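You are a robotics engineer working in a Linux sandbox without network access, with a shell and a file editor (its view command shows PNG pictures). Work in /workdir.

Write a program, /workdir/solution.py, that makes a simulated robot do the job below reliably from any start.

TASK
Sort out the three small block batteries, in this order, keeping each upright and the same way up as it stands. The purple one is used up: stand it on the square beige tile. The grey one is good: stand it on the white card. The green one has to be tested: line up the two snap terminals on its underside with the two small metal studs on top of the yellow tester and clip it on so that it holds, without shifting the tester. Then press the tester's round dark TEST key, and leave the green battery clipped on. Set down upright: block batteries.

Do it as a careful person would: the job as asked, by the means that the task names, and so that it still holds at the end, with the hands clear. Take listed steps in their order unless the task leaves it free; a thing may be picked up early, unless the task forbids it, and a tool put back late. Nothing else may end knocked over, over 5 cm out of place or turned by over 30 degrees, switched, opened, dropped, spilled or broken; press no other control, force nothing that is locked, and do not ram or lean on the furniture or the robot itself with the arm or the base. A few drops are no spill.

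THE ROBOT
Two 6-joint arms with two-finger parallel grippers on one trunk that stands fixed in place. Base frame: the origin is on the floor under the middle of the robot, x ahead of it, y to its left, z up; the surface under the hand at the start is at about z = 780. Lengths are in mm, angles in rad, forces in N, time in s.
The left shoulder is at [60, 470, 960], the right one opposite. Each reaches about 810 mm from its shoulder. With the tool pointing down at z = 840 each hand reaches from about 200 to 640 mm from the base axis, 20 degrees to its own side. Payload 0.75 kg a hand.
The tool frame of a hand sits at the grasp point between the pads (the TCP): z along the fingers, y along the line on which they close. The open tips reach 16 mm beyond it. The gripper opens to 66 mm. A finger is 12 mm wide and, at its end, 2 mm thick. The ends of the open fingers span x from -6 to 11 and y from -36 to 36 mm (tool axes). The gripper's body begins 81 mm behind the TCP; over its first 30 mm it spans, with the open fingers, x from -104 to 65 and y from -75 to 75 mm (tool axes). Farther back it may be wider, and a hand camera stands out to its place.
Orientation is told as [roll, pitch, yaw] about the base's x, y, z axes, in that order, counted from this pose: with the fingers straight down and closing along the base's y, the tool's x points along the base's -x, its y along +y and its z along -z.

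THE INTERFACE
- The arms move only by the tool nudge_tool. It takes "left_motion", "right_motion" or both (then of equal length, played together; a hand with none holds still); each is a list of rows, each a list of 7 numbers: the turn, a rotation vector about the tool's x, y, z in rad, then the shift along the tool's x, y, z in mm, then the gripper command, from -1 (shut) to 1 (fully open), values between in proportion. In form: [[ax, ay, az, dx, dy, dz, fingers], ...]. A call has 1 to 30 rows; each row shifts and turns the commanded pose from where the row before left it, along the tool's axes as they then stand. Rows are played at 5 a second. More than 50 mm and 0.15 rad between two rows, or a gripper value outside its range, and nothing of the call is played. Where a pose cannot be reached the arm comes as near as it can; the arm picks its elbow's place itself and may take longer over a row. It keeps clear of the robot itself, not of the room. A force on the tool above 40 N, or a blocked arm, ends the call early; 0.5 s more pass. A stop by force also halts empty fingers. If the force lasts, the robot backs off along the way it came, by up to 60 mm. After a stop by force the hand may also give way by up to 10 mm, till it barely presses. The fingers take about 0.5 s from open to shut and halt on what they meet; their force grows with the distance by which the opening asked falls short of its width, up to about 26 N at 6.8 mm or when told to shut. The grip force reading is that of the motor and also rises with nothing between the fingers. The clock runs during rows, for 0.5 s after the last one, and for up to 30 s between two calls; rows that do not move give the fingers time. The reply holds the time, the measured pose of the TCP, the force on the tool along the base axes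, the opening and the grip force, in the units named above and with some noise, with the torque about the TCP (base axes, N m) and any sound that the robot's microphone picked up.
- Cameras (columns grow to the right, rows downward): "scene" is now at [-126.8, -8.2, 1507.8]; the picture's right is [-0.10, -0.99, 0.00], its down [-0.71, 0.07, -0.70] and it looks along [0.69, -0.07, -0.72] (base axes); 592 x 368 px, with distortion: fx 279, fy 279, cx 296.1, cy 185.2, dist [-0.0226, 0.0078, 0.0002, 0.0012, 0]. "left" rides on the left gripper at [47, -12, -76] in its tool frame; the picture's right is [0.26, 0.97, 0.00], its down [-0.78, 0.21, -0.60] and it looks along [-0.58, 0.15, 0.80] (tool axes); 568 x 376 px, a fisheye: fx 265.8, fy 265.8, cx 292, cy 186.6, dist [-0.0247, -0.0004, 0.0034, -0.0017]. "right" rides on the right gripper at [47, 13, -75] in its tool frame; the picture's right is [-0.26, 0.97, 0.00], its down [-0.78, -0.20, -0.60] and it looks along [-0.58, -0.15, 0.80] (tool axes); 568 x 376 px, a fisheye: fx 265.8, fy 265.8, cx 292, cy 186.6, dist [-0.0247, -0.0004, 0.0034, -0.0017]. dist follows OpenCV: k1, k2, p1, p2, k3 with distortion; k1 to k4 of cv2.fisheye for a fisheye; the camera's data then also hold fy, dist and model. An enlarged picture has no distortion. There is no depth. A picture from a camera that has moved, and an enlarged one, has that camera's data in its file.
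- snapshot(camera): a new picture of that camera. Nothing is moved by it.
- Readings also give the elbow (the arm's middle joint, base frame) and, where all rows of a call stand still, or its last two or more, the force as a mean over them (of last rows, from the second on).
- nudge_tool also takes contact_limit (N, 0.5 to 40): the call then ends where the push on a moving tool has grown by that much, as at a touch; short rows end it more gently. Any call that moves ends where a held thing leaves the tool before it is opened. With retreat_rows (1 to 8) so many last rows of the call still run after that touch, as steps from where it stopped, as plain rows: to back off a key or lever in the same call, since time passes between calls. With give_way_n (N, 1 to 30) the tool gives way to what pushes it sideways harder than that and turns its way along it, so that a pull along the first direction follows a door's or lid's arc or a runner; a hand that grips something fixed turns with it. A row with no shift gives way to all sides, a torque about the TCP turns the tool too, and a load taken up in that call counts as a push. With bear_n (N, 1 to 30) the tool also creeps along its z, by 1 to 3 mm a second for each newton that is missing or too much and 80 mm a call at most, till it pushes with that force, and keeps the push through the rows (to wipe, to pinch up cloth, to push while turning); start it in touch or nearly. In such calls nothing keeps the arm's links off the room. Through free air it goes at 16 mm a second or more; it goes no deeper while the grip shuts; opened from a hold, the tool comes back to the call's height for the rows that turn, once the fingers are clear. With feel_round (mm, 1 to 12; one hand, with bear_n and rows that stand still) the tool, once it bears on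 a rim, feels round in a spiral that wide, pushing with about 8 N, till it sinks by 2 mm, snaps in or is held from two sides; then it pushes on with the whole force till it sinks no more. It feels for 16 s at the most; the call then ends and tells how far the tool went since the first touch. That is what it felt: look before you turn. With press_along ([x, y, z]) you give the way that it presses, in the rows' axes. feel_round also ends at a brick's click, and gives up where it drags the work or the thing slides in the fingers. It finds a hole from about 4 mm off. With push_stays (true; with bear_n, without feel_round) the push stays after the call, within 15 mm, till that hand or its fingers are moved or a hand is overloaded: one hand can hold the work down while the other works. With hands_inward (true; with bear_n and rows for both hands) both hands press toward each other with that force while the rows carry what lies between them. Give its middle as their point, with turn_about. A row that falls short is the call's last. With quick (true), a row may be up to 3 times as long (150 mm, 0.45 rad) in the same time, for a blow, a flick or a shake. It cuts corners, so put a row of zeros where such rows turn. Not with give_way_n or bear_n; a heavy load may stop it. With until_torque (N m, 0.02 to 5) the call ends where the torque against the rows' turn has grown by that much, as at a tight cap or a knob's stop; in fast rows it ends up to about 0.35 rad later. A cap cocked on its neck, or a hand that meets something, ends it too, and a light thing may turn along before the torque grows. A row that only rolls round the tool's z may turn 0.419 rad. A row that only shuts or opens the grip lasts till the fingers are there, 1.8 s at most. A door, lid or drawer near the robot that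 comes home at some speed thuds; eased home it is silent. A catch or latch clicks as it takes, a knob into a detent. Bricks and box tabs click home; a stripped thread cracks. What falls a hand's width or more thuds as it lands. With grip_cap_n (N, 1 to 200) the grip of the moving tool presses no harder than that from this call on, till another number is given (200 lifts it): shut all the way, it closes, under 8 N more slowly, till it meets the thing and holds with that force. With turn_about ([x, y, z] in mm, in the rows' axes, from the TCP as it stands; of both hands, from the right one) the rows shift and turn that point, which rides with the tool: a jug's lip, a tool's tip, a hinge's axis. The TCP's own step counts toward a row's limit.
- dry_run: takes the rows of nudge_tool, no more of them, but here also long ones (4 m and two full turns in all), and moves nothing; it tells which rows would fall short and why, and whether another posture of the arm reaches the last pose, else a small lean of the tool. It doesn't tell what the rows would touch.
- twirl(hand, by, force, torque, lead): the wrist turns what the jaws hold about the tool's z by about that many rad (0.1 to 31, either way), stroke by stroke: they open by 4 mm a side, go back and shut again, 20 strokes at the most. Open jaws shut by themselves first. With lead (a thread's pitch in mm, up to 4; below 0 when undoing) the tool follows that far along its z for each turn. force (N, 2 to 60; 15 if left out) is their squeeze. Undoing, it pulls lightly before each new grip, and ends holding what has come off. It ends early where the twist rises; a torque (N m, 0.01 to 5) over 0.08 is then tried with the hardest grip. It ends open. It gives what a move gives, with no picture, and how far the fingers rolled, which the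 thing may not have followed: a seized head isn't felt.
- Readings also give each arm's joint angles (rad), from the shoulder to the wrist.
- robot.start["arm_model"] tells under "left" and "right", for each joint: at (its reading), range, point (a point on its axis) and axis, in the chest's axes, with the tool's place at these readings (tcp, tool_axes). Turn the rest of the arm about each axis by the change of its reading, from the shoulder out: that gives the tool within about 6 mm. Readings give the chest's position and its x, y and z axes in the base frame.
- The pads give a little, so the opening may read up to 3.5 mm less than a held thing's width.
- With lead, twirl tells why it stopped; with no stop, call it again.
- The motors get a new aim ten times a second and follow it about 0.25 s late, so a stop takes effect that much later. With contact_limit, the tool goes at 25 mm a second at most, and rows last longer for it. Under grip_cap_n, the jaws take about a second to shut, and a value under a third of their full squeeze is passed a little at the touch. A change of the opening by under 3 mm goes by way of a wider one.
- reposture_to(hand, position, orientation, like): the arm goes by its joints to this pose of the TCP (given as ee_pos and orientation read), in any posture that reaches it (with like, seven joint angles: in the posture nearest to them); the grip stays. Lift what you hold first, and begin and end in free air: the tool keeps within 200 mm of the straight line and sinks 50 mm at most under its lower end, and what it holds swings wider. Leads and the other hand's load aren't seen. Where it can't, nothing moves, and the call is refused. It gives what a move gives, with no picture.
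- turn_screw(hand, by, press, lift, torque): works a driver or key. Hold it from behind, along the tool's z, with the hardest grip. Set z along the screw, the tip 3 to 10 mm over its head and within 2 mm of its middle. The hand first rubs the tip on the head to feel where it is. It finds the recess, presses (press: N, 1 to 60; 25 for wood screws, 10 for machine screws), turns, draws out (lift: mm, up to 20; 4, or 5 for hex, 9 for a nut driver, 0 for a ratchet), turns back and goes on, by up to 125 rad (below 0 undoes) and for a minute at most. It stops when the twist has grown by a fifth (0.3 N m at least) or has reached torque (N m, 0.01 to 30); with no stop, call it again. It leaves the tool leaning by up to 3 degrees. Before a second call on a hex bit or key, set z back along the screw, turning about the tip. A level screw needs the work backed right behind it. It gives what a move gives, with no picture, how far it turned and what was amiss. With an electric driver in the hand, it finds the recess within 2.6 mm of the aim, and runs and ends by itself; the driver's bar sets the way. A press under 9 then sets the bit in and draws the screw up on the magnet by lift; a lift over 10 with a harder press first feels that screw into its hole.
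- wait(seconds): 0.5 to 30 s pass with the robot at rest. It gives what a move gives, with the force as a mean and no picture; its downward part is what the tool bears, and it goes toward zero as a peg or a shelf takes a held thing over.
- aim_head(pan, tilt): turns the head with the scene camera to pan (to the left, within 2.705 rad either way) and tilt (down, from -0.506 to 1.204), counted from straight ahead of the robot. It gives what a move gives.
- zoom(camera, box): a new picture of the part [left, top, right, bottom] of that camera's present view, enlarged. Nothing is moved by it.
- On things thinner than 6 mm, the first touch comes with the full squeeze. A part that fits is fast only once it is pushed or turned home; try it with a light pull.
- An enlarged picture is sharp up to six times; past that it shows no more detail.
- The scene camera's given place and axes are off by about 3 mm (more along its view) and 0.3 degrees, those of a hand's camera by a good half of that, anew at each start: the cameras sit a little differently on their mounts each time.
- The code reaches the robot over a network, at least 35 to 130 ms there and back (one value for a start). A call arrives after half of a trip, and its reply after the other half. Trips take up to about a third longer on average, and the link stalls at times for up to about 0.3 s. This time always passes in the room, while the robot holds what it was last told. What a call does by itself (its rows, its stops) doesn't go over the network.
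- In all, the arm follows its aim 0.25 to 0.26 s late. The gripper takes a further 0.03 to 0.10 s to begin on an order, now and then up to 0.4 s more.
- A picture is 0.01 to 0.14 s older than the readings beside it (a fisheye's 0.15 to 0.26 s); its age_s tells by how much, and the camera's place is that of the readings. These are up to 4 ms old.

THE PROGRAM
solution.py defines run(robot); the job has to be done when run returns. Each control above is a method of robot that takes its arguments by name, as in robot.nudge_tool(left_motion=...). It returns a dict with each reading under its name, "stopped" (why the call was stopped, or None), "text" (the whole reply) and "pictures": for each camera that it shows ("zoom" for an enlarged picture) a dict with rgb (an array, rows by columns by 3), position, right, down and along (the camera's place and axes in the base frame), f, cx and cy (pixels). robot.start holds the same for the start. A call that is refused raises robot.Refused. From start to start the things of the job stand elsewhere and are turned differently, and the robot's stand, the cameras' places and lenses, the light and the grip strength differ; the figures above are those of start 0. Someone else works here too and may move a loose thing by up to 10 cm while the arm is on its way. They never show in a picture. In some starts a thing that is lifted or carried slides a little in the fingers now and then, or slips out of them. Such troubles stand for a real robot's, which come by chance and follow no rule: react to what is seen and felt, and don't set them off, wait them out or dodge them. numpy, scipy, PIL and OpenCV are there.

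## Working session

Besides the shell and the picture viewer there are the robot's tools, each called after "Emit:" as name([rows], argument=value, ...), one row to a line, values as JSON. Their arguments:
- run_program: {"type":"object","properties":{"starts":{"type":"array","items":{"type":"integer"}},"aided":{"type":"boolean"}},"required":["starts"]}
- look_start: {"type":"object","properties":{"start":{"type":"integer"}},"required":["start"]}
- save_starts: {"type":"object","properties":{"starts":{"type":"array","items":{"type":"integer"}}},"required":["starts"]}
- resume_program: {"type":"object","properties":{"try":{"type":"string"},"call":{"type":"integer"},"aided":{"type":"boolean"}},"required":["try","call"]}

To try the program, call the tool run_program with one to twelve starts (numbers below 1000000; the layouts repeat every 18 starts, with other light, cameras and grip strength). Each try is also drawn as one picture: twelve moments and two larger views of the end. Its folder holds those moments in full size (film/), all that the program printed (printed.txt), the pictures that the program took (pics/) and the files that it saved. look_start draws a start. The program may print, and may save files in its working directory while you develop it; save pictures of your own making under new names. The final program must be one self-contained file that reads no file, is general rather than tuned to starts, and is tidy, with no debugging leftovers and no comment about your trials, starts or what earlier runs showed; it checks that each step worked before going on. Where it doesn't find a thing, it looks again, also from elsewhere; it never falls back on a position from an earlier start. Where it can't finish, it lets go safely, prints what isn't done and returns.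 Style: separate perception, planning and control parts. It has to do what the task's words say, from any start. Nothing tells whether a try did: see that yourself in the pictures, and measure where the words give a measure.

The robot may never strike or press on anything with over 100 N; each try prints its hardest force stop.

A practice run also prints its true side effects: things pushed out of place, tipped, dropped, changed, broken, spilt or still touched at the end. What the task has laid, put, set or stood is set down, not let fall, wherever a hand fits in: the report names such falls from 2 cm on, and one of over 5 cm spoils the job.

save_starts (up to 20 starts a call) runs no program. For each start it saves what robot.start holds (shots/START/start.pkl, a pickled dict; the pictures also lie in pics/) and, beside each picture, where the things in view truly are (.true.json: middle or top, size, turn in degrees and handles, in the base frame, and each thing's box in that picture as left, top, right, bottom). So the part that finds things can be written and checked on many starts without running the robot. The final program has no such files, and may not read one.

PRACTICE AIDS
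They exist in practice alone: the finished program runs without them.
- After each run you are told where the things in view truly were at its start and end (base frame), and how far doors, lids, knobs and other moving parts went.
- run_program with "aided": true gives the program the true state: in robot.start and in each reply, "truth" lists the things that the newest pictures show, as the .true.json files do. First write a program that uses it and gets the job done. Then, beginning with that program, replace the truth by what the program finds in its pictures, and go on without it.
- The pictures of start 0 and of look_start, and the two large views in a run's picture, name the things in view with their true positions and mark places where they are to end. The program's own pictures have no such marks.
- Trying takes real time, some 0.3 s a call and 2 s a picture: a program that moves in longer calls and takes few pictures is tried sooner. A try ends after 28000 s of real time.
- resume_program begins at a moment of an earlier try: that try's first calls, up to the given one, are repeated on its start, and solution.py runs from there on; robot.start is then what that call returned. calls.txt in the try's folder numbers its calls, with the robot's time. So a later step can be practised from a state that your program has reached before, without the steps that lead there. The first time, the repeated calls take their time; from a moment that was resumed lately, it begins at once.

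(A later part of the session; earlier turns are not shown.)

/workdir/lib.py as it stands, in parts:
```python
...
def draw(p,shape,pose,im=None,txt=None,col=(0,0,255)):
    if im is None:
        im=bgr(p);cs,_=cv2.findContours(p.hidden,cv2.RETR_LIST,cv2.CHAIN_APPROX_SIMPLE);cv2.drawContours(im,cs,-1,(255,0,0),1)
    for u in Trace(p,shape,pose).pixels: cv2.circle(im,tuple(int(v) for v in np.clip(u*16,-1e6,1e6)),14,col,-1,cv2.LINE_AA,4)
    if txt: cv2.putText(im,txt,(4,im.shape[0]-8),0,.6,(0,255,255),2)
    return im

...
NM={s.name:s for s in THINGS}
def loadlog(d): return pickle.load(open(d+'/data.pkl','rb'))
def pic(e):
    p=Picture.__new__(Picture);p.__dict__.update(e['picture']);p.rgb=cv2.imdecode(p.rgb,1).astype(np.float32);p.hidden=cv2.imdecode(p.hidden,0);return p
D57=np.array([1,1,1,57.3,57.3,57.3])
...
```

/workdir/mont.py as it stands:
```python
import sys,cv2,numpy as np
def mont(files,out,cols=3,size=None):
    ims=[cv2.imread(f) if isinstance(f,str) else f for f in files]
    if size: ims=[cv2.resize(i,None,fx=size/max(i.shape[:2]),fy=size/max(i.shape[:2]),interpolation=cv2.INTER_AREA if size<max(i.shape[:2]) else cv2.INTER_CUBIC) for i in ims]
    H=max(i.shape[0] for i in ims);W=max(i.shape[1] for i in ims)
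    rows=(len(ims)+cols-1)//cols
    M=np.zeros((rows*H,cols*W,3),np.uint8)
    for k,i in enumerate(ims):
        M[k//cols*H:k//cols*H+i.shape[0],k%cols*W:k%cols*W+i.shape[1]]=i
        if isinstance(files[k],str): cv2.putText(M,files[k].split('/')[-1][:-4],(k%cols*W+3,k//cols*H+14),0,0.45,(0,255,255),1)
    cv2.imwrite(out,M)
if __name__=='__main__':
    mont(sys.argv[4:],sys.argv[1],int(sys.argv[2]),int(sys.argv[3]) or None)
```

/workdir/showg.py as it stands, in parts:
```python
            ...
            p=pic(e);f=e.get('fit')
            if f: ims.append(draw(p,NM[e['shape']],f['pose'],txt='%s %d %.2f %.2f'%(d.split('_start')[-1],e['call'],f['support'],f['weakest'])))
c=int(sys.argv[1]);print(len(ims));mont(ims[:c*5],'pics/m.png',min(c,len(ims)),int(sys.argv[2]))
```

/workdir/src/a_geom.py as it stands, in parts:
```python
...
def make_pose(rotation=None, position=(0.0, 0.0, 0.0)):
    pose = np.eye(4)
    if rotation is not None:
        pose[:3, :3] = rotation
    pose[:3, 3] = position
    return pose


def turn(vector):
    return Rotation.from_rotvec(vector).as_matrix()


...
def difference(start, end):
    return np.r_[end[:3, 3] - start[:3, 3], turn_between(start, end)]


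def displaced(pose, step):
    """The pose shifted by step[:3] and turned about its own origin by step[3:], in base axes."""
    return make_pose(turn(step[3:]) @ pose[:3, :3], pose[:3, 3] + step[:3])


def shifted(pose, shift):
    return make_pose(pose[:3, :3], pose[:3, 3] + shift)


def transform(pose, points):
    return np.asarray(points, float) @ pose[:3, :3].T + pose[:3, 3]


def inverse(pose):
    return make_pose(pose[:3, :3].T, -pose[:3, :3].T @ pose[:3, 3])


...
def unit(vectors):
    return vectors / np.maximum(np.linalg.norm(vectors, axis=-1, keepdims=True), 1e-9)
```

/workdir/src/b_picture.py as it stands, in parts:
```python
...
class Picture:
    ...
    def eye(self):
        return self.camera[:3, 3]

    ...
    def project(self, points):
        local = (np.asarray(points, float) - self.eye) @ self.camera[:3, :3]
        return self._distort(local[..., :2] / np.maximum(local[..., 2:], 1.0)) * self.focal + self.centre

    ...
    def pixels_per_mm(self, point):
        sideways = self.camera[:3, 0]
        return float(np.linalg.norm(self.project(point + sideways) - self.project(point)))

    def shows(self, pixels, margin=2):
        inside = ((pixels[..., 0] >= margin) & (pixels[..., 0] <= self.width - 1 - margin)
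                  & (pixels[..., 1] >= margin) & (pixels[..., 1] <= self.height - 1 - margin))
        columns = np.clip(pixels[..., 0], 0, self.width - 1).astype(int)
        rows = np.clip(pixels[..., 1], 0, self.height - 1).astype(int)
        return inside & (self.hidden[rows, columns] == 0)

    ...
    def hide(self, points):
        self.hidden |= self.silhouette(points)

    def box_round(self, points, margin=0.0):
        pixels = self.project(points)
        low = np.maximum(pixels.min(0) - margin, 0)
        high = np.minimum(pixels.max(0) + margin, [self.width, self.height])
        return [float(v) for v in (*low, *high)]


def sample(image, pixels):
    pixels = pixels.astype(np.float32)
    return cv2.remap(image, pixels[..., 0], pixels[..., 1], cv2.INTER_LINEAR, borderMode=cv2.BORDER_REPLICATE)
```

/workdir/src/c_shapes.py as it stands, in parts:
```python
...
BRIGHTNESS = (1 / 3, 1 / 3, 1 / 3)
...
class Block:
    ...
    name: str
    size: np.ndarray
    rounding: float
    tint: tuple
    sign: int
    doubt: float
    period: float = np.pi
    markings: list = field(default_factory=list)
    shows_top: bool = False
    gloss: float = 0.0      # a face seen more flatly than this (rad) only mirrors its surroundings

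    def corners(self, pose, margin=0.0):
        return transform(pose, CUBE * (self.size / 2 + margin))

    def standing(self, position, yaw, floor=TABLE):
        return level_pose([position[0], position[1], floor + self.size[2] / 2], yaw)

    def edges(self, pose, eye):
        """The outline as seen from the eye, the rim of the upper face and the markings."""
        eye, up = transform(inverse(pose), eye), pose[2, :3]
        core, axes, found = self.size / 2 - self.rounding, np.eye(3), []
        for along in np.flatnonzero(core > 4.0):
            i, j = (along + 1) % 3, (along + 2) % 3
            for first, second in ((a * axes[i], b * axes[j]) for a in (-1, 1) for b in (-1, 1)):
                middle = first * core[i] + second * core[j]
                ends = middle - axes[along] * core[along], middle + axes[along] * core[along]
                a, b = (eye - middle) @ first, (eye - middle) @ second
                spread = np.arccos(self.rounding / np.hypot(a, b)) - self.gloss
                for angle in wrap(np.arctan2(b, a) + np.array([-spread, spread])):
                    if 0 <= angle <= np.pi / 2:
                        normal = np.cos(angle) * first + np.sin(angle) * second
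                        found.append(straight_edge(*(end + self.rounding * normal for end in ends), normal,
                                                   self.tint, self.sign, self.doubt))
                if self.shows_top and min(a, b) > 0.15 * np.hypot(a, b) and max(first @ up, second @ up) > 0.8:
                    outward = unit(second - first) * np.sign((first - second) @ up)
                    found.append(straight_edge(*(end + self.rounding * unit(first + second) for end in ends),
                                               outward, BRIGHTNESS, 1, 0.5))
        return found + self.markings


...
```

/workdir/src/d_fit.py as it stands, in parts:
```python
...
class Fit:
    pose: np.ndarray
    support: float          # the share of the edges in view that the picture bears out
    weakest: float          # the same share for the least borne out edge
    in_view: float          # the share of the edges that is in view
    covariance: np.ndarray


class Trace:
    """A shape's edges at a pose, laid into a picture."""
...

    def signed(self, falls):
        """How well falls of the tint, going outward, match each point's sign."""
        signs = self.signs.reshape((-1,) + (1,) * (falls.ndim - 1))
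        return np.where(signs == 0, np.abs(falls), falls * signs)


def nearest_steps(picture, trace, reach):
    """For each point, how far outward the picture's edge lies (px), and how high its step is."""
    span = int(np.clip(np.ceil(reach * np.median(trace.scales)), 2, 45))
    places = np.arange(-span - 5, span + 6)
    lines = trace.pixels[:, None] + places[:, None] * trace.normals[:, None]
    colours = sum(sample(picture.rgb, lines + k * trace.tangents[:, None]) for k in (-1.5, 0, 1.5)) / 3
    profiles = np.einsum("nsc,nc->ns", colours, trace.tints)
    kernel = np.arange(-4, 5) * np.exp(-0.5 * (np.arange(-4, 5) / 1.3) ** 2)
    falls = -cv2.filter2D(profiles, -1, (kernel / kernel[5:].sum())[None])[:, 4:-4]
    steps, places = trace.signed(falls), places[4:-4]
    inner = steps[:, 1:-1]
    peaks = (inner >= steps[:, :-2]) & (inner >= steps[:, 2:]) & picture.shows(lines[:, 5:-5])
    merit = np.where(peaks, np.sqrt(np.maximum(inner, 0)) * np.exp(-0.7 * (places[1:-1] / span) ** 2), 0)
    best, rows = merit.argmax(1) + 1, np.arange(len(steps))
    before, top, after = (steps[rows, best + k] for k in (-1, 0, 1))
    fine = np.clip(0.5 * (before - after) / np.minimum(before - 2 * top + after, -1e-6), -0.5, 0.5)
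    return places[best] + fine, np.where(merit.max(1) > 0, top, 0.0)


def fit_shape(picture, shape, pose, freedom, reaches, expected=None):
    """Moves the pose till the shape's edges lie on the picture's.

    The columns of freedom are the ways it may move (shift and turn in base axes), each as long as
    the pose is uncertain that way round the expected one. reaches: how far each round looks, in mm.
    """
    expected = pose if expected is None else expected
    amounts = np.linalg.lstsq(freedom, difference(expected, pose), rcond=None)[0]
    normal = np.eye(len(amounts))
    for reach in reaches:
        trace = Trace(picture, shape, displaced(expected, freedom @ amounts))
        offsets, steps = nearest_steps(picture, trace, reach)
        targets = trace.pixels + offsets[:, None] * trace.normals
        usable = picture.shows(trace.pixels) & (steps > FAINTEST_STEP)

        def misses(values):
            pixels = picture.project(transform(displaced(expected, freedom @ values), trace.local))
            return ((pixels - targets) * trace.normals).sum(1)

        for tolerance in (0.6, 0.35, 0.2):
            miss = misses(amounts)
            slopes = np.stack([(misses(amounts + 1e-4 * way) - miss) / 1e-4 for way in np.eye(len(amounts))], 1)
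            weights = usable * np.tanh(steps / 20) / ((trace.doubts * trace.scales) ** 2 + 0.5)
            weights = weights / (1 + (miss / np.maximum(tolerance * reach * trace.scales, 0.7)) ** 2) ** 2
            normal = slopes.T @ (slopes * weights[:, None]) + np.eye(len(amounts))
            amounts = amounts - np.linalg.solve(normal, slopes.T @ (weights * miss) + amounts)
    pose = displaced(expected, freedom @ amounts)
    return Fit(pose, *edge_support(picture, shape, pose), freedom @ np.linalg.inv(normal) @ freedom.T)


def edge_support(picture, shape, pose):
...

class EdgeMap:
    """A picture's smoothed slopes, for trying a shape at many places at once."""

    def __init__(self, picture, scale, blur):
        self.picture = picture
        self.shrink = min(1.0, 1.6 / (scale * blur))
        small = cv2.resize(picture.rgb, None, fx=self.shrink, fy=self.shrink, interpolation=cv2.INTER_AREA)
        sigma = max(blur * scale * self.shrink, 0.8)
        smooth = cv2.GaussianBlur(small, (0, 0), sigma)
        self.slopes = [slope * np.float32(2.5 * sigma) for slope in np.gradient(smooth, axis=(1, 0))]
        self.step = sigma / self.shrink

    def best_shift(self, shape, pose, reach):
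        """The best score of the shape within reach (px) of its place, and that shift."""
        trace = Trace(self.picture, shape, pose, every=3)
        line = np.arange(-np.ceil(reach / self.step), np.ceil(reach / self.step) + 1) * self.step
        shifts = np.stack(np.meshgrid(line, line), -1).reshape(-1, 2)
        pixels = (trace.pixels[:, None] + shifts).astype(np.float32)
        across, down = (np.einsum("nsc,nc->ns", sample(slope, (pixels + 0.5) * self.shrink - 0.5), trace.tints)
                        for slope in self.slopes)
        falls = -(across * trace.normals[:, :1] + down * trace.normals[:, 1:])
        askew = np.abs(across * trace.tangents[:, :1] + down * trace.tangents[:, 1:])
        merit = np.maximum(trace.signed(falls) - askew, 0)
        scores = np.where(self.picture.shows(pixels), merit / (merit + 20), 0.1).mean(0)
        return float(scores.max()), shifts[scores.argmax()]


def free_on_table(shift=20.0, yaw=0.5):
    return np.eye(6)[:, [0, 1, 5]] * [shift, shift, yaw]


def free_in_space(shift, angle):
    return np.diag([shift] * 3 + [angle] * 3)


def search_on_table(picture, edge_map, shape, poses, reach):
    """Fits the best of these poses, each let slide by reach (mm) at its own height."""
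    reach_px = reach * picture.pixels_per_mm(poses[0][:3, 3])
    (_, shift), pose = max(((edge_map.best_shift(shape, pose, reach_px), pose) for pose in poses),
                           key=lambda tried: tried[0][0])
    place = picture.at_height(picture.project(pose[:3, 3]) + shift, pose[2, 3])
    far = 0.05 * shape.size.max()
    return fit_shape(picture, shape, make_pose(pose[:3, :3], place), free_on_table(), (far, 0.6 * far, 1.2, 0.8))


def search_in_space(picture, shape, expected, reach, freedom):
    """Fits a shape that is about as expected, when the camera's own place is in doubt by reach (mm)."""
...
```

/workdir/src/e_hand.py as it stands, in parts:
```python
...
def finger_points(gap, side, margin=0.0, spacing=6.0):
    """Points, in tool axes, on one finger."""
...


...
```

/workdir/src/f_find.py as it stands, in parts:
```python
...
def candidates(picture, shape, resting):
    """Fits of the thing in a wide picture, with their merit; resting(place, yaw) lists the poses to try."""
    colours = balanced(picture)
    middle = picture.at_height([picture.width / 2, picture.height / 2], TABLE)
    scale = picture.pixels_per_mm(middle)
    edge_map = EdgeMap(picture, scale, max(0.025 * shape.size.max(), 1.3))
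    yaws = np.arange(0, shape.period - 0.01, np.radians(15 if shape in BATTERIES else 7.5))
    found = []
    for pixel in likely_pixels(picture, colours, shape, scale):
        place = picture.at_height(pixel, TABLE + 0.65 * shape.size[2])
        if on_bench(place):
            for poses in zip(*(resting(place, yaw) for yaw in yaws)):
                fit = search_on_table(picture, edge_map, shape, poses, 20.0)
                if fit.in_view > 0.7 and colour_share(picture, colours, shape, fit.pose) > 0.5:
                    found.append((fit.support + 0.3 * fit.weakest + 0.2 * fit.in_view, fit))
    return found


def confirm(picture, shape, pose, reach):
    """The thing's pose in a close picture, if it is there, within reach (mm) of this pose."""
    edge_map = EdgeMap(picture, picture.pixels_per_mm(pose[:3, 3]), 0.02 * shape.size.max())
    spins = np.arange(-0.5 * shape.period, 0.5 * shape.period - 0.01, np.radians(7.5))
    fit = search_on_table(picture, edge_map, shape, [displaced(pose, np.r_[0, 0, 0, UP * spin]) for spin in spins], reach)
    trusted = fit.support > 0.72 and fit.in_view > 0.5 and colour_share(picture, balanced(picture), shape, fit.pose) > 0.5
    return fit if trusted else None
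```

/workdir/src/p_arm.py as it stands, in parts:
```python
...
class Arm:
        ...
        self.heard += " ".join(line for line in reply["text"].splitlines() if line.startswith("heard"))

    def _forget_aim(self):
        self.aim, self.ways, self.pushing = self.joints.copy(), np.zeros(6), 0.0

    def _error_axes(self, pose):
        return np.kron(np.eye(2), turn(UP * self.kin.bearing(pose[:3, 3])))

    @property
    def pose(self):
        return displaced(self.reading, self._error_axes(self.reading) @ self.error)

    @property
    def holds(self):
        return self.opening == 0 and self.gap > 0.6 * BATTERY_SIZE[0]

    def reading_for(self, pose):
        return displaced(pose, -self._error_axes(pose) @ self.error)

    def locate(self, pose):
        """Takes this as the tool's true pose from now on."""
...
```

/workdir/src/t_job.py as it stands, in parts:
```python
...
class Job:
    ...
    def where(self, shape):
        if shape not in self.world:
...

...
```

View /workdir/pics/m1.png

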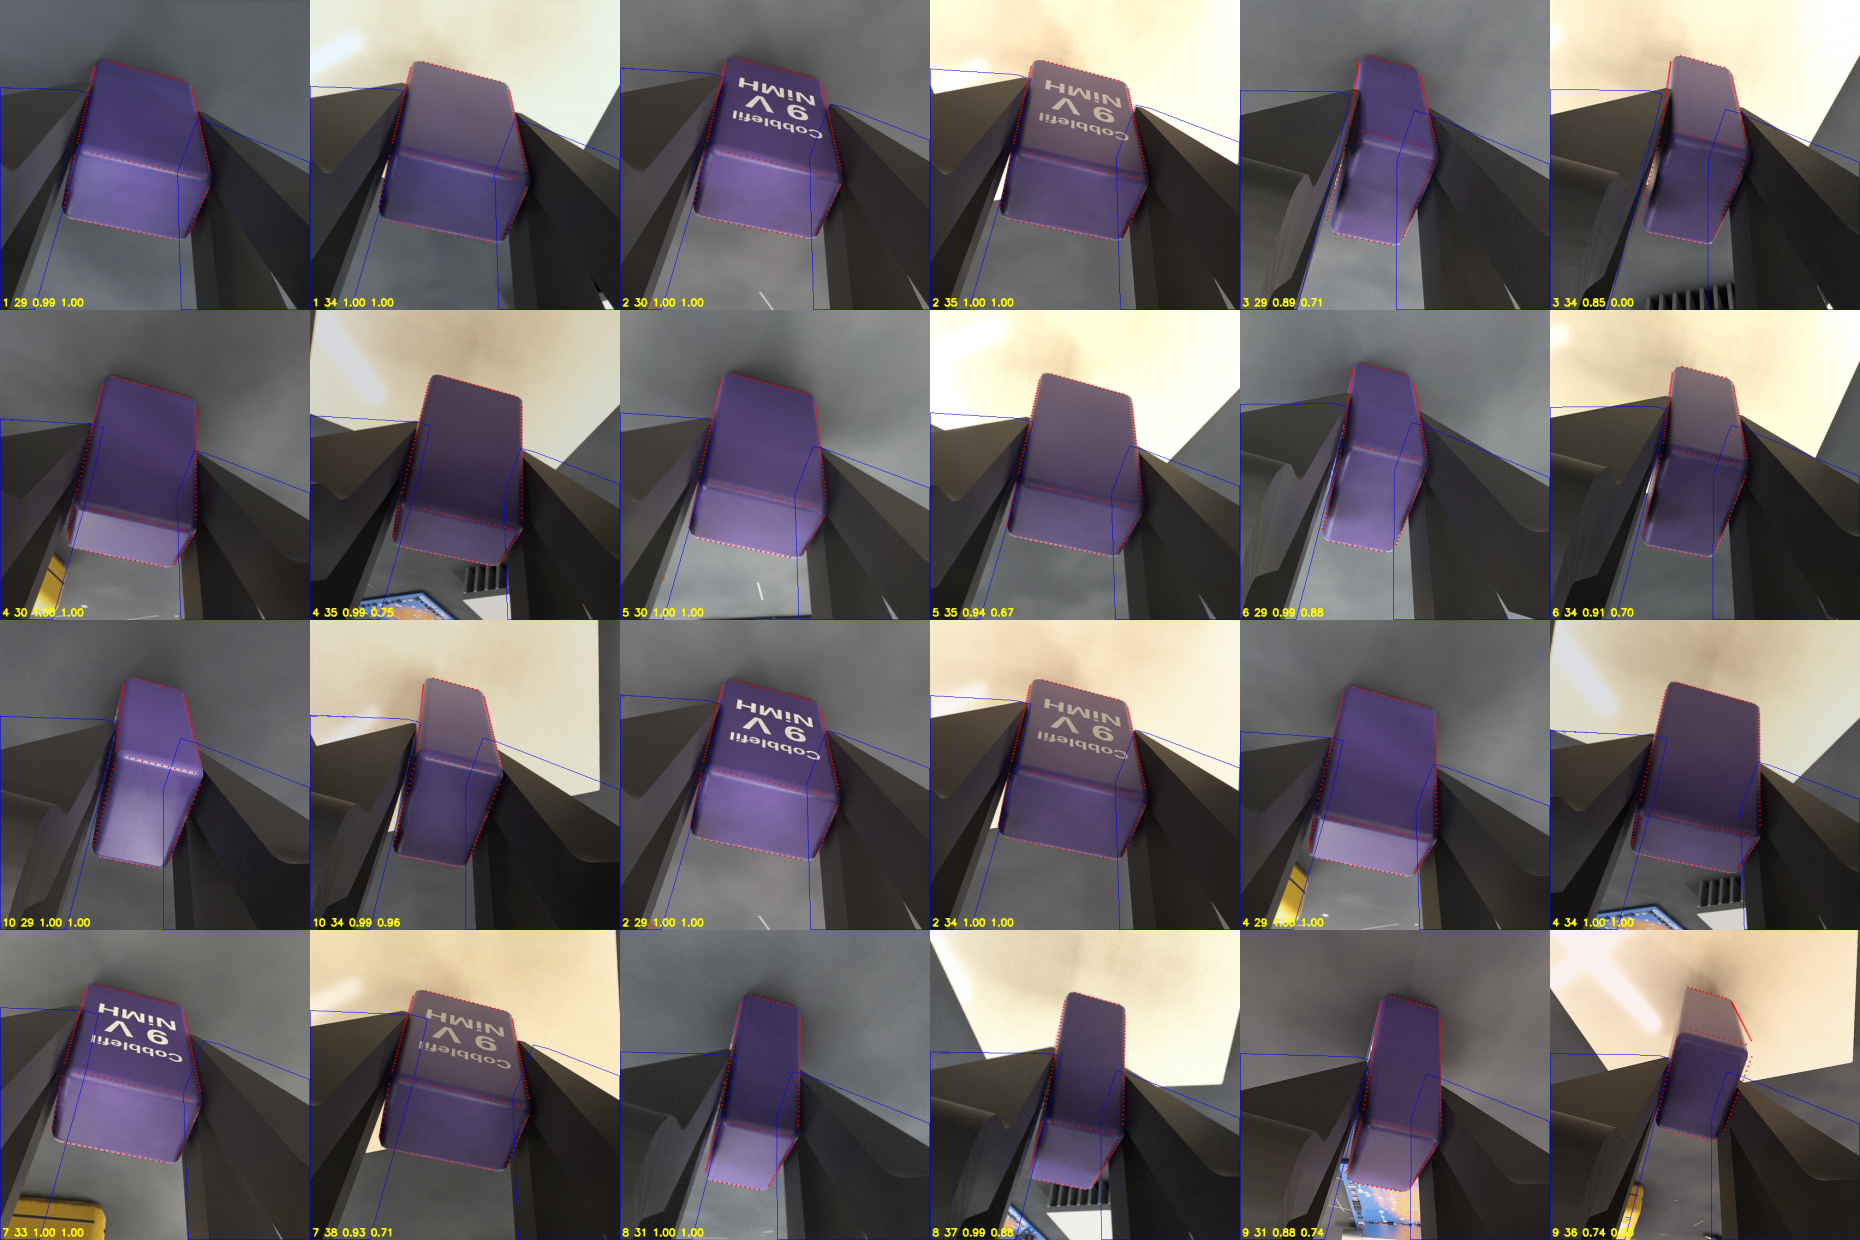

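View /workdir/pics/m.png

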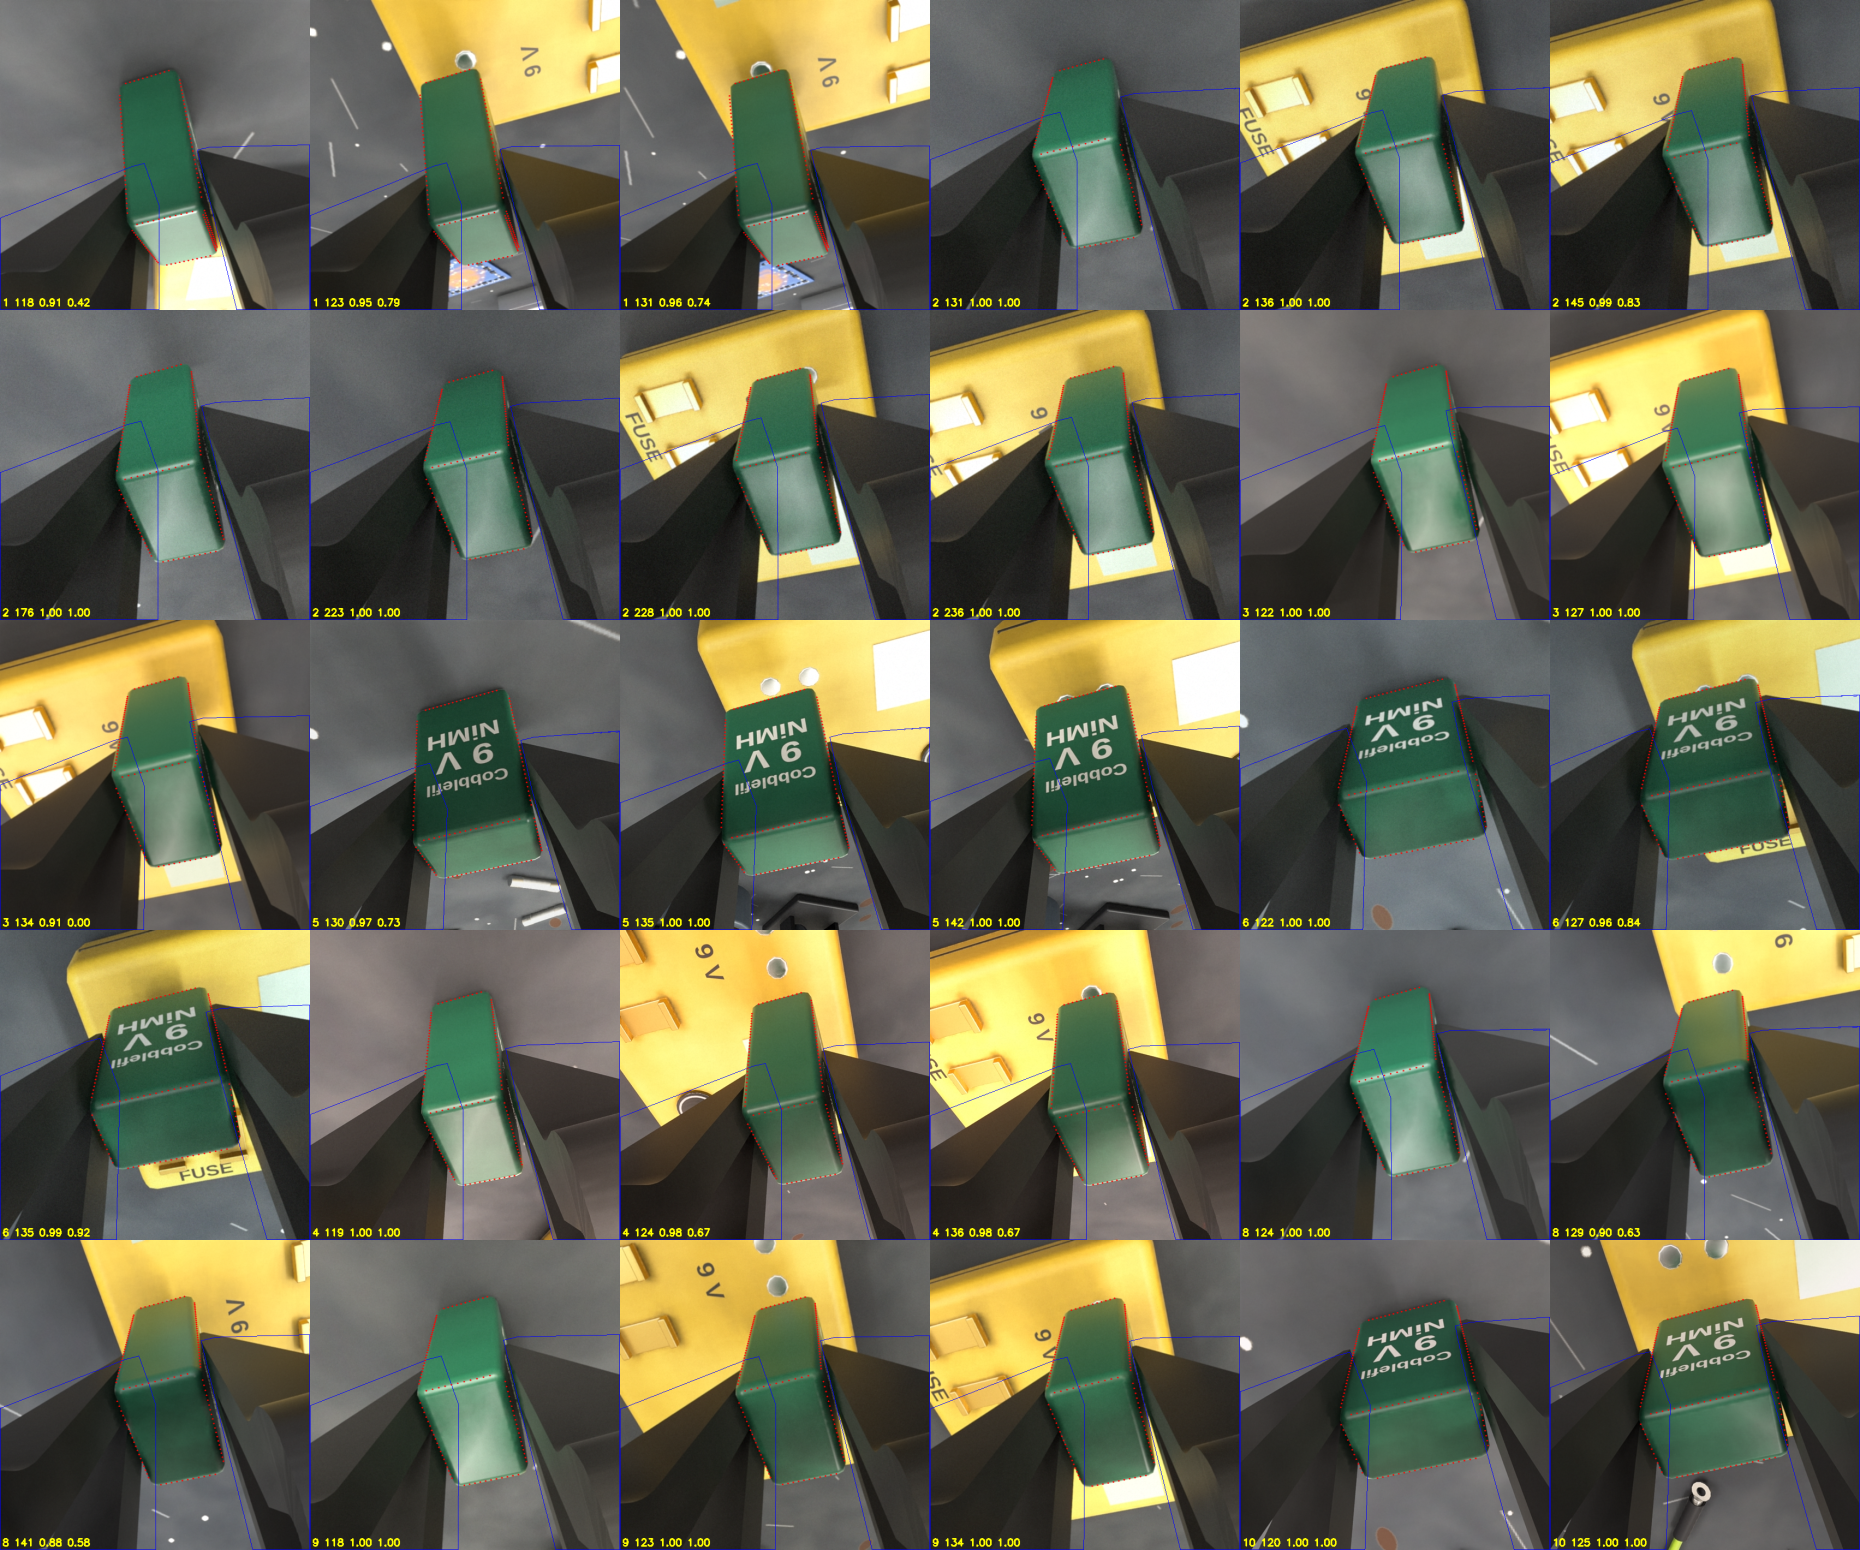

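```bash
cd /workdir && python3 - <<'E'
import re
s=open('src/c_shapes.py').read()
s=s.replace("spread = np.arccos(self.rounding / np.hypot(a, b)) - self.gloss","spread = np.arccos(min(self.rounding / np.hypot(a, b), 1.0)) - self.gloss")
open('src/c_shapes.py','w').write(s)
s=open('src/b_picture.py').read()
s=s.replace('''    def box_round(self''','''    def erase_print(self, near, stroke=2.2):
        """Takes out bright strokes, such as lettering and scratches, of up to this width (mm) at a point."""
        size = int(stroke * self.pixels_per_mm(near) / 2) * 2 + 1
        brush = cv2.getStructuringElement(cv2.MORPH_ELLIPSE, (size, size))
        self.rgb = cv2.morphologyEx(cv2.GaussianBlur(self.rgb, (0, 0), 0.8), cv2.MORPH_OPEN, brush)

    def box_round(self''')
open('src/b_picture.py','w').write(s)
E
cat > t2.py <<'E'
from lib import *
import time
ims=[]
for a in sys.argv[1:]:
    d,r=a.split(':');lo,hi=map(int,r.split('-'))
    for e in loadlog('runs/'+d)['log']:
        if e['tag'] in('from_hand','in_hand') and lo<=e['call']<=hi and 'battery' in e['shape']:
            p=pic(e);t=time.time();p.erase_print(e['expected'][:3,3]);print(p.rgb.shape,p.pixels_per_mm(e['expected'][:3,3]),time.time()-t)
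            f=search_in_space(p,NM[e['shape']],e['expected'],22.,free_in_space(12,12/140))
            ims.append(draw(p,NM[e['shape']],f.pose,txt='%d %.2f %.2f'%(e['call'],f.support,f.weakest)))
mont(ims,'pics/m.png',5,380)
E
python3 t2.py 012_start7:60-90 012_start9:20-40 012_start10:100-126
```

```text
(568, 568, 3) 6.03201700968458 0.01674962043762207
(568, 568, 3) 9.6633864879405 0.03423953056335449
(568, 568, 3) 9.039574406882537 0.02697896957397461
(568, 568, 3) 7.880541648226824 0.02142477035522461
(568, 568, 3) 7.829900667762558 0.021569013595581055
(568, 568, 3) 7.72032945730524 0.021367549896240234
(568, 568, 3) 7.687346868532302 0.022525548934936523
(568, 568, 3) 6.882000667597367 0.017806291580200195
(568, 568, 3) 6.855249972355523 0.01728653907775879
(568, 568, 3) 6.001554645229305 0.014753103256225586
(568, 568, 3) 9.806534320662763 0.032070159912109375
(568, 568, 3) 9.061699294956327 0.026416301727294922
(568, 568, 3) 7.926367673430377 0.021578073501586914
(568, 568, 3) 7.969779114007849 0.02135157585144043
```

View /workdir/pics/m.png

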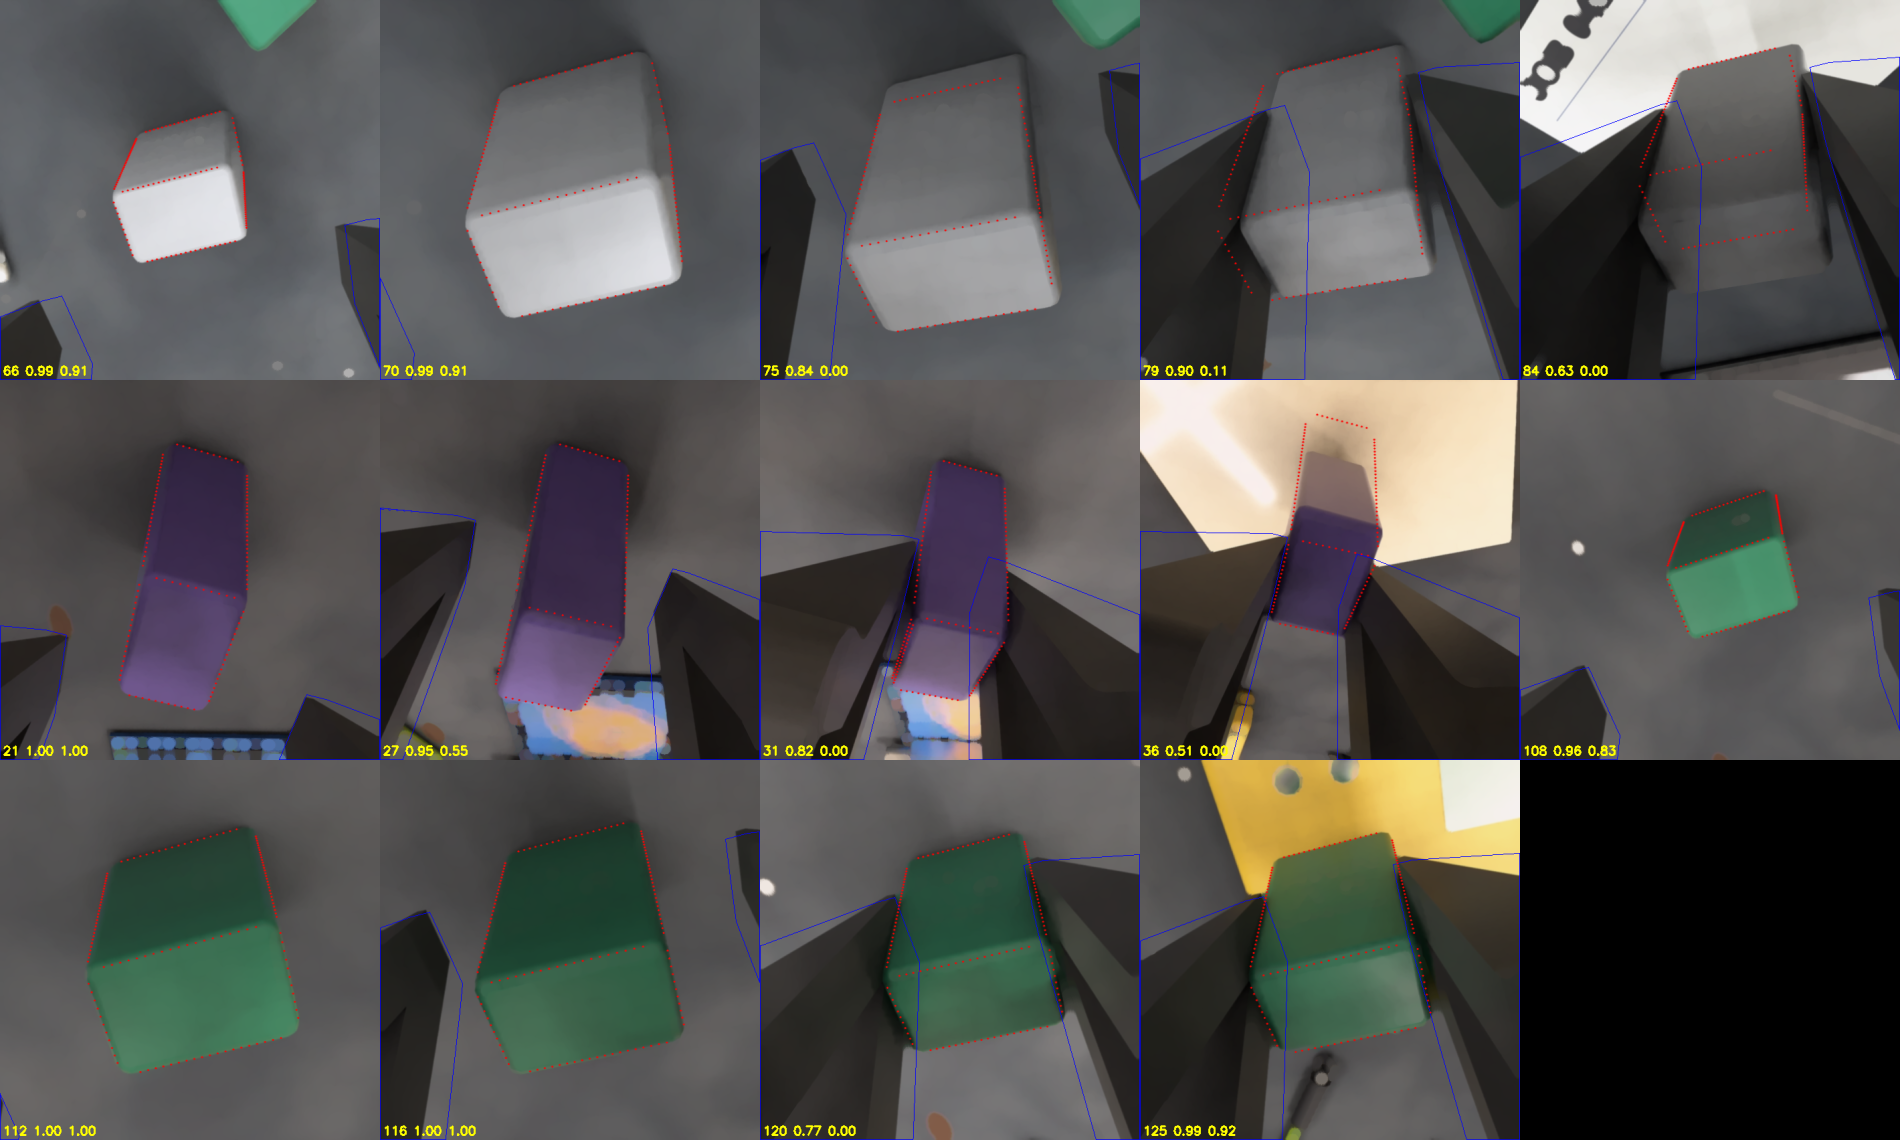

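```bash
cd /workdir && cp -r src src_v1 && python3 - <<'E'
s=open('src/d_fit.py').read()
s=s.replace('''    def signed(self, falls):
        """How well falls of the tint, going outward, match each point's sign."""
        signs = self.signs.reshape((-1,) + (1,) * (falls.ndim - 1))
        return np.where(signs == 0, np.abs(falls), falls * signs)
''','''    def steps(self, falls):
        """How high a step each point makes of colour falls (point, place, colour), going outward."""
        signs = self.signs[:, None]
        return np.where(signs == 0, np.sqrt((falls ** 2).mean(-1)), np.einsum("nsc,nc->ns", falls, self.tints) * signs)
''')
s=s.replace('''    profiles = np.einsum("nsc,nc->ns", colours, trace.tints)
''','')
s=s.replace('''    falls = -cv2.filter2D(profiles, -1, (kernel / kernel[5:].sum())[None])[:, 4:-4]
    steps, places = trace.signed(falls), places[4:-4]
''','''    falls = -cv2.filter2D(colours, -1, (kernel / kernel[5:].sum())[None])[:, 4:-4]
    steps, places = trace.steps(falls), places[4:-4]
''')
a=s.index('class EdgeMap');
s=s[:a]+'''class EdgeMap:
    """A picture's slopes, smoothed over blur (mm) at a point, for trying a shape at many places at once."""

    def __init__(self, picture, near, blur):
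        scale = picture.pixels_per_mm(near)
        self.picture = picture
        self.shrink = min(1.0, 1.6 / (scale * blur))
        small = cv2.resize(picture.rgb, None, fx=self.shrink, fy=self.shrink, interpolation=cv2.INTER_AREA)
        sigma = max(blur * scale * self.shrink, 0.8)
        smooth = cv2.GaussianBlur(small, (0, 0), sigma)
        self.slopes = [slope * np.float32(2.5 * sigma) for slope in np.gradient(smooth, axis=(1, 0))]
        self.step = sigma / self.shrink / scale

    def best_shift(self, shape, pose, ways, reach):
        """The best score of the shape when shifted by up to reach (mm) along two ways, and its pose there."""
        trace = Trace(self.picture, shape, pose, every=3)
        line = np.arange(-np.ceil(reach / self.step), np.ceil(reach / self.step) + 1) * self.step
        shifts = np.stack(np.meshgrid(line, line), -1).reshape(-1, 2) @ ways
        pixels = self.picture.project(transform(pose, trace.local)[:, None] + shifts).astype(np.float32)
        across, down = (sample(slope, (pixels + 0.5) * self.shrink - 0.5) for slope in self.slopes)
        outward, askew = (trace.steps(-across * way[:, :1, None] - down * way[:, 1:, None])
                          for way in (trace.normals.astype(np.float32), trace.tangents.astype(np.float32)))
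        merit = np.maximum(outward - np.abs(askew), 0)
        scores = np.where(self.picture.shows(pixels), merit / (merit + 14), 0.15).mean(0)
        return float(scores.max()), shifted(pose, shifts[scores.argmax()])

    def best_of(self, shape, poses, ways, reach, count=1):
        tried = [self.best_shift(shape, pose, ways, reach) for pose in poses]
        return [pose for _, pose in sorted(tried, key=lambda entry: -entry[0])[:count]]


def search_on_table(edge_map, shape, poses, reach):
    """Fits the best of these poses, each let slide by reach (mm) at its own height."""
    pose, = edge_map.best_of(shape, poses, np.eye(3)[:2], reach)
    far = 0.05 * shape.size.max()
    freedom = np.eye(6)[:, [0, 1, 5]] * [20.0, 20.0, 0.5]
    return fit_shape(edge_map.picture, shape, pose, freedom, (far, 0.6 * far, 1.2, 0.8))


def search_in_space(picture, shape, expected, reach, doubt):
    """Fits a shape within reach (mm) of where it is expected, when the camera's place is in doubt (mm)."""
    blur = 0.025 * shape.size.max()
    sight = unit(expected[:3, 3] - picture.eye)
    across = unit(np.cross(sight, picture.camera[:3, 1]))
    poses = [displaced(expected, np.r_[sight * depth * max(doubt, 4.0), sight * spin * doubt / 140])
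             for depth in (-1.2, -0.6, 0, 0.6, 1.2) for spin in (-1, 0, 1)]
    poses = EdgeMap(picture, expected[:3, 3], blur).best_of(shape, poses, [across, np.cross(sight, across)], reach, 4)
    freedom = np.diag([doubt] * 3 + [doubt / 140] * 3)
    fits = [fit_shape(picture, shape, pose, freedom, (2.5 * blur, 2 * blur, 1.3 * blur, 1.0, 0.6, 0.5), expected)
            for pose in poses]
    return max(fits, key=lambda fit: fit.merit)


def search_between_pads(picture, shape, expected, tool):
    """Fits a held battery, which can only have slid along the pads and swung about their line."""
    def fitted(pose, shift, angle):
        freedom = np.kron(np.eye(2), tool[:3, :3]) @ np.diag([shift, 0.6, shift, 0.012, angle, 0.012])
        return fit_shape(picture, shape, pose, freedom, (1.5, 1.0, 0.6, 0.5))

    unmoved = fitted(expected, 0.6, 0.015)
    poses = [displaced(expected, np.r_[6.0 * tool[:3, 2], swing * tool[:3, 1]]) for swing in np.arange(-0.8, 0.81, 0.05)]
    poses = EdgeMap(picture, expected[:3, 3], 0.9).best_of(shape, poses, tool[:3, [0, 2]].T, 18.0, 5)
    moved = max((fitted(pose, 2.5, 0.06) for pose in poses), key=lambda fit: fit.merit)
    return moved if moved.merit > unmoved.merit + 0.08 else unmoved
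'''
s=s.replace('''    covariance: np.ndarray
''','''
    @property
    def merit(self):
        return self.support + 0.25 * self.weakest
''')
s=s.replace("    normal = np.eye(len(amounts))\n","")
s=s.replace("Fit(pose, *edge_support(picture, shape, pose), freedom @ np.linalg.inv(normal) @ freedom.T)","Fit(pose, *edge_support(picture, shape, pose))")
open('src/d_fit.py','w').write(s)
s=open('src/f_find.py').read()
s=s.replace("EdgeMap(picture, scale, max","EdgeMap(picture, middle, max").replace("search_on_table(picture, edge_map","search_on_table(edge_map").replace("EdgeMap(picture, picture.pixels_per_mm(pose[:3, 3]),","EdgeMap(picture, pose[:3, 3],")
open('src/f_find.py','w').write(s)
s=open('src/c_shapes.py').read()
s=s.replace("outward, BRIGHTNESS, 1, 0.5))","outward, BRIGHTNESS, self.rim_sign, 0.5))").replace("    shows_top: bool = False\n","    shows_top: bool = False\n    rim_sign: int = 1\n")
open('src/c_shapes.py','w').write(s)
E
cat > t3.py <<'E'
# chain test: from_hand x3 then in_hand, offline
from lib import *
import time
def entries(d):
    gap=None
    for e in loadlog(d)['log']:
        if e['tag']=='send': gap=e['gap']
        if e['tag'] in('from_hand','in_hand') and 'battery' in e['shape']: e['gap']=gap;yield e
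def squared(held):
    R=held[:3,:3];k=np.abs(R[1]).argmax();a=R[:,k]*np.sign(R[1,k]);v=np.cross(a,[0,1,0])
    return make_pose(turn(v)@R,held[:3,3]*[1,0,1])
if __name__=='__main__':
  ims=[]
  for d in sys.argv[1:]:
    last=None;prev=None
    for e in entries(d):
        sh=replace(NM[e['shape']],rim_sign=0);p=pic(e);R=e['reading'];p.erase_print(e['expected'][:3,3]);t=time.time()
        if e['shape']!=prev: n=0
        prev=e['shape'];n+=1
        if e['tag']=='from_hand':
            ex=e['expected'] if n==1 else last
            f=search_in_space(p,sh,ex,*((22.,12.) if n==1 else (8.,3.)));last=f.pose;held=squared(inverse(R)@f.pose);dd=difference(ex,f.pose)
        else:
            p.hidden[:]=0;side=np.sign(transform(inverse(R),p.eye)[1]);p.hide(transform(R,finger_points(e['gap'],side,margin=.5)))
            f=search_between_pads(p,sh,R@held,R);dd=difference(held,inverse(R)@f.pose);held=inverse(R)@f.pose
        print(d[-10:],e['call'],e['shape'][:5],e['tag'],'%.2f %.2f'%(f.support,f.weakest),np.round(dd*D57,1) if n>1 else '','y %.1f'%held[1,3] if e['tag']=='in_hand' else '','%.1fs'%(time.time()-t))
        ims.append(draw(p,sh,f.pose,txt='%s %d %.2f %.2f'%(d.split('start')[1],e['call'],f.support,f.weakest)))
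  mont(ims[:32],'pics/m.png',8,240)
E
python3 t3.py runs/012_start7 runs/012_start9
```

```text
012_start7 17 purpl from_hand 0.99 0.91   0.2s
012_start7 21 purpl from_hand 1.00 1.00 [ 3.7 -0.5 -0.3  0.1  0.5  0.1]  0.1s
012_start7 29 purpl from_hand 1.00 1.00 [ 2.6 -0.3 -0.9  0.9  0.2  0.1]  0.1s
012_start7 33 purpl in_hand 0.63 0.00 [-5.6 -0.4  9.6 -0.1  8.5 -0.1] y -0.4 0.4s
012_start7 38 purpl in_hand 0.94 0.82 [-12.6   0.1  -0.7   0.  -37.1   0. ] y -0.3 0.4s
012_start7 66 grey  from_hand 0.99 0.91   0.2s
012_start7 70 grey  from_hand 0.99 0.91 [ 0.3  0.5 -0.4  0.  -0.  -0. ]  0.1s
012_start7 75 grey  from_hand 0.78 0.20 [ 1.2  0.4  0.2 -0.1 -0.2  0.1]  0.1s
012_start7 79 grey  in_hand 0.78 0.15 [ 2.6 -0.6 -5.  -0.2 -3.5  0.1] y -0.6 0.4s
012_start7 84 grey  in_hand 0.63 0.00 [-0.6 -0.  -0.2  0.  -0.4 -0. ] y -0.6 0.4s
012_start9 17 purpl from_hand 1.00 1.00   0.2s
012_start9 21 purpl from_hand 1.00 1.00 [-0.3 -0.7  0.   0.1  0.2  0.3]  0.1s
012_start9 27 purpl from_hand 0.95 0.64 [-0.4 -0.6 -0.4  0.4  0.1 -0.3]  0.1s
012_start9 31 purpl in_hand 0.76 0.00 [-0.2  0.4 -0.4  0.3 -0.  -0.1] y 0.4 0.4s
012_start9 36 purpl in_hand 0.97 0.89 [  3.4  -0.1  14.2  -0.2 -19.    0.1] y 0.3 0.4s
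012_start9 62 grey  from_hand 1.00 1.00   0.2s
012_start9 66 grey  from_hand 1.00 1.00 [ 1.   0.4 -0.  -0.   0.1  0. ]  0.1s
012_start9 70 grey  from_hand 0.76 0.00 [ 1.4 -0.   0.4 -0.1  0.1  0. ]  0.1s
012_start9 74 grey  in_hand 0.79 0.00 [-0.3 -0.4 -0.2  0.1 -0.3 -0.1] y -0.4 0.4s
012_start9 79 grey  in_hand 0.71 0.10 [-0.1  0.  -0.   0.1 -0.   0. ] y -0.4 0.4s
012_start9 106 green from_hand 1.00 1.00   0.2s
012_start9 110 green from_hand 0.97 0.87 [ 0.6  0.6  0.4 -0.  -0.2 -0. ]  0.1s
012_start9 114 green from_hand 1.00 1.00 [ 0.9  0.4  0.5 -0.3  0.   0.1]  0.1s
012_start9 118 green in_hand 0.99 0.95 [ 0.9 -0.2 -1.  -0.  -0.9 -0. ] y -0.2 0.4s
012_start9 123 green in_hand 0.99 0.95 [ 0.1  0.1  0.5  0.  -0.5 -0. ] y -0.0 0.3s
012_start9 134 green in_hand 0.98 0.93 [-0.3  0.1 -0.3  0.   0.5 -0. ] y 0.1 0.4s
```

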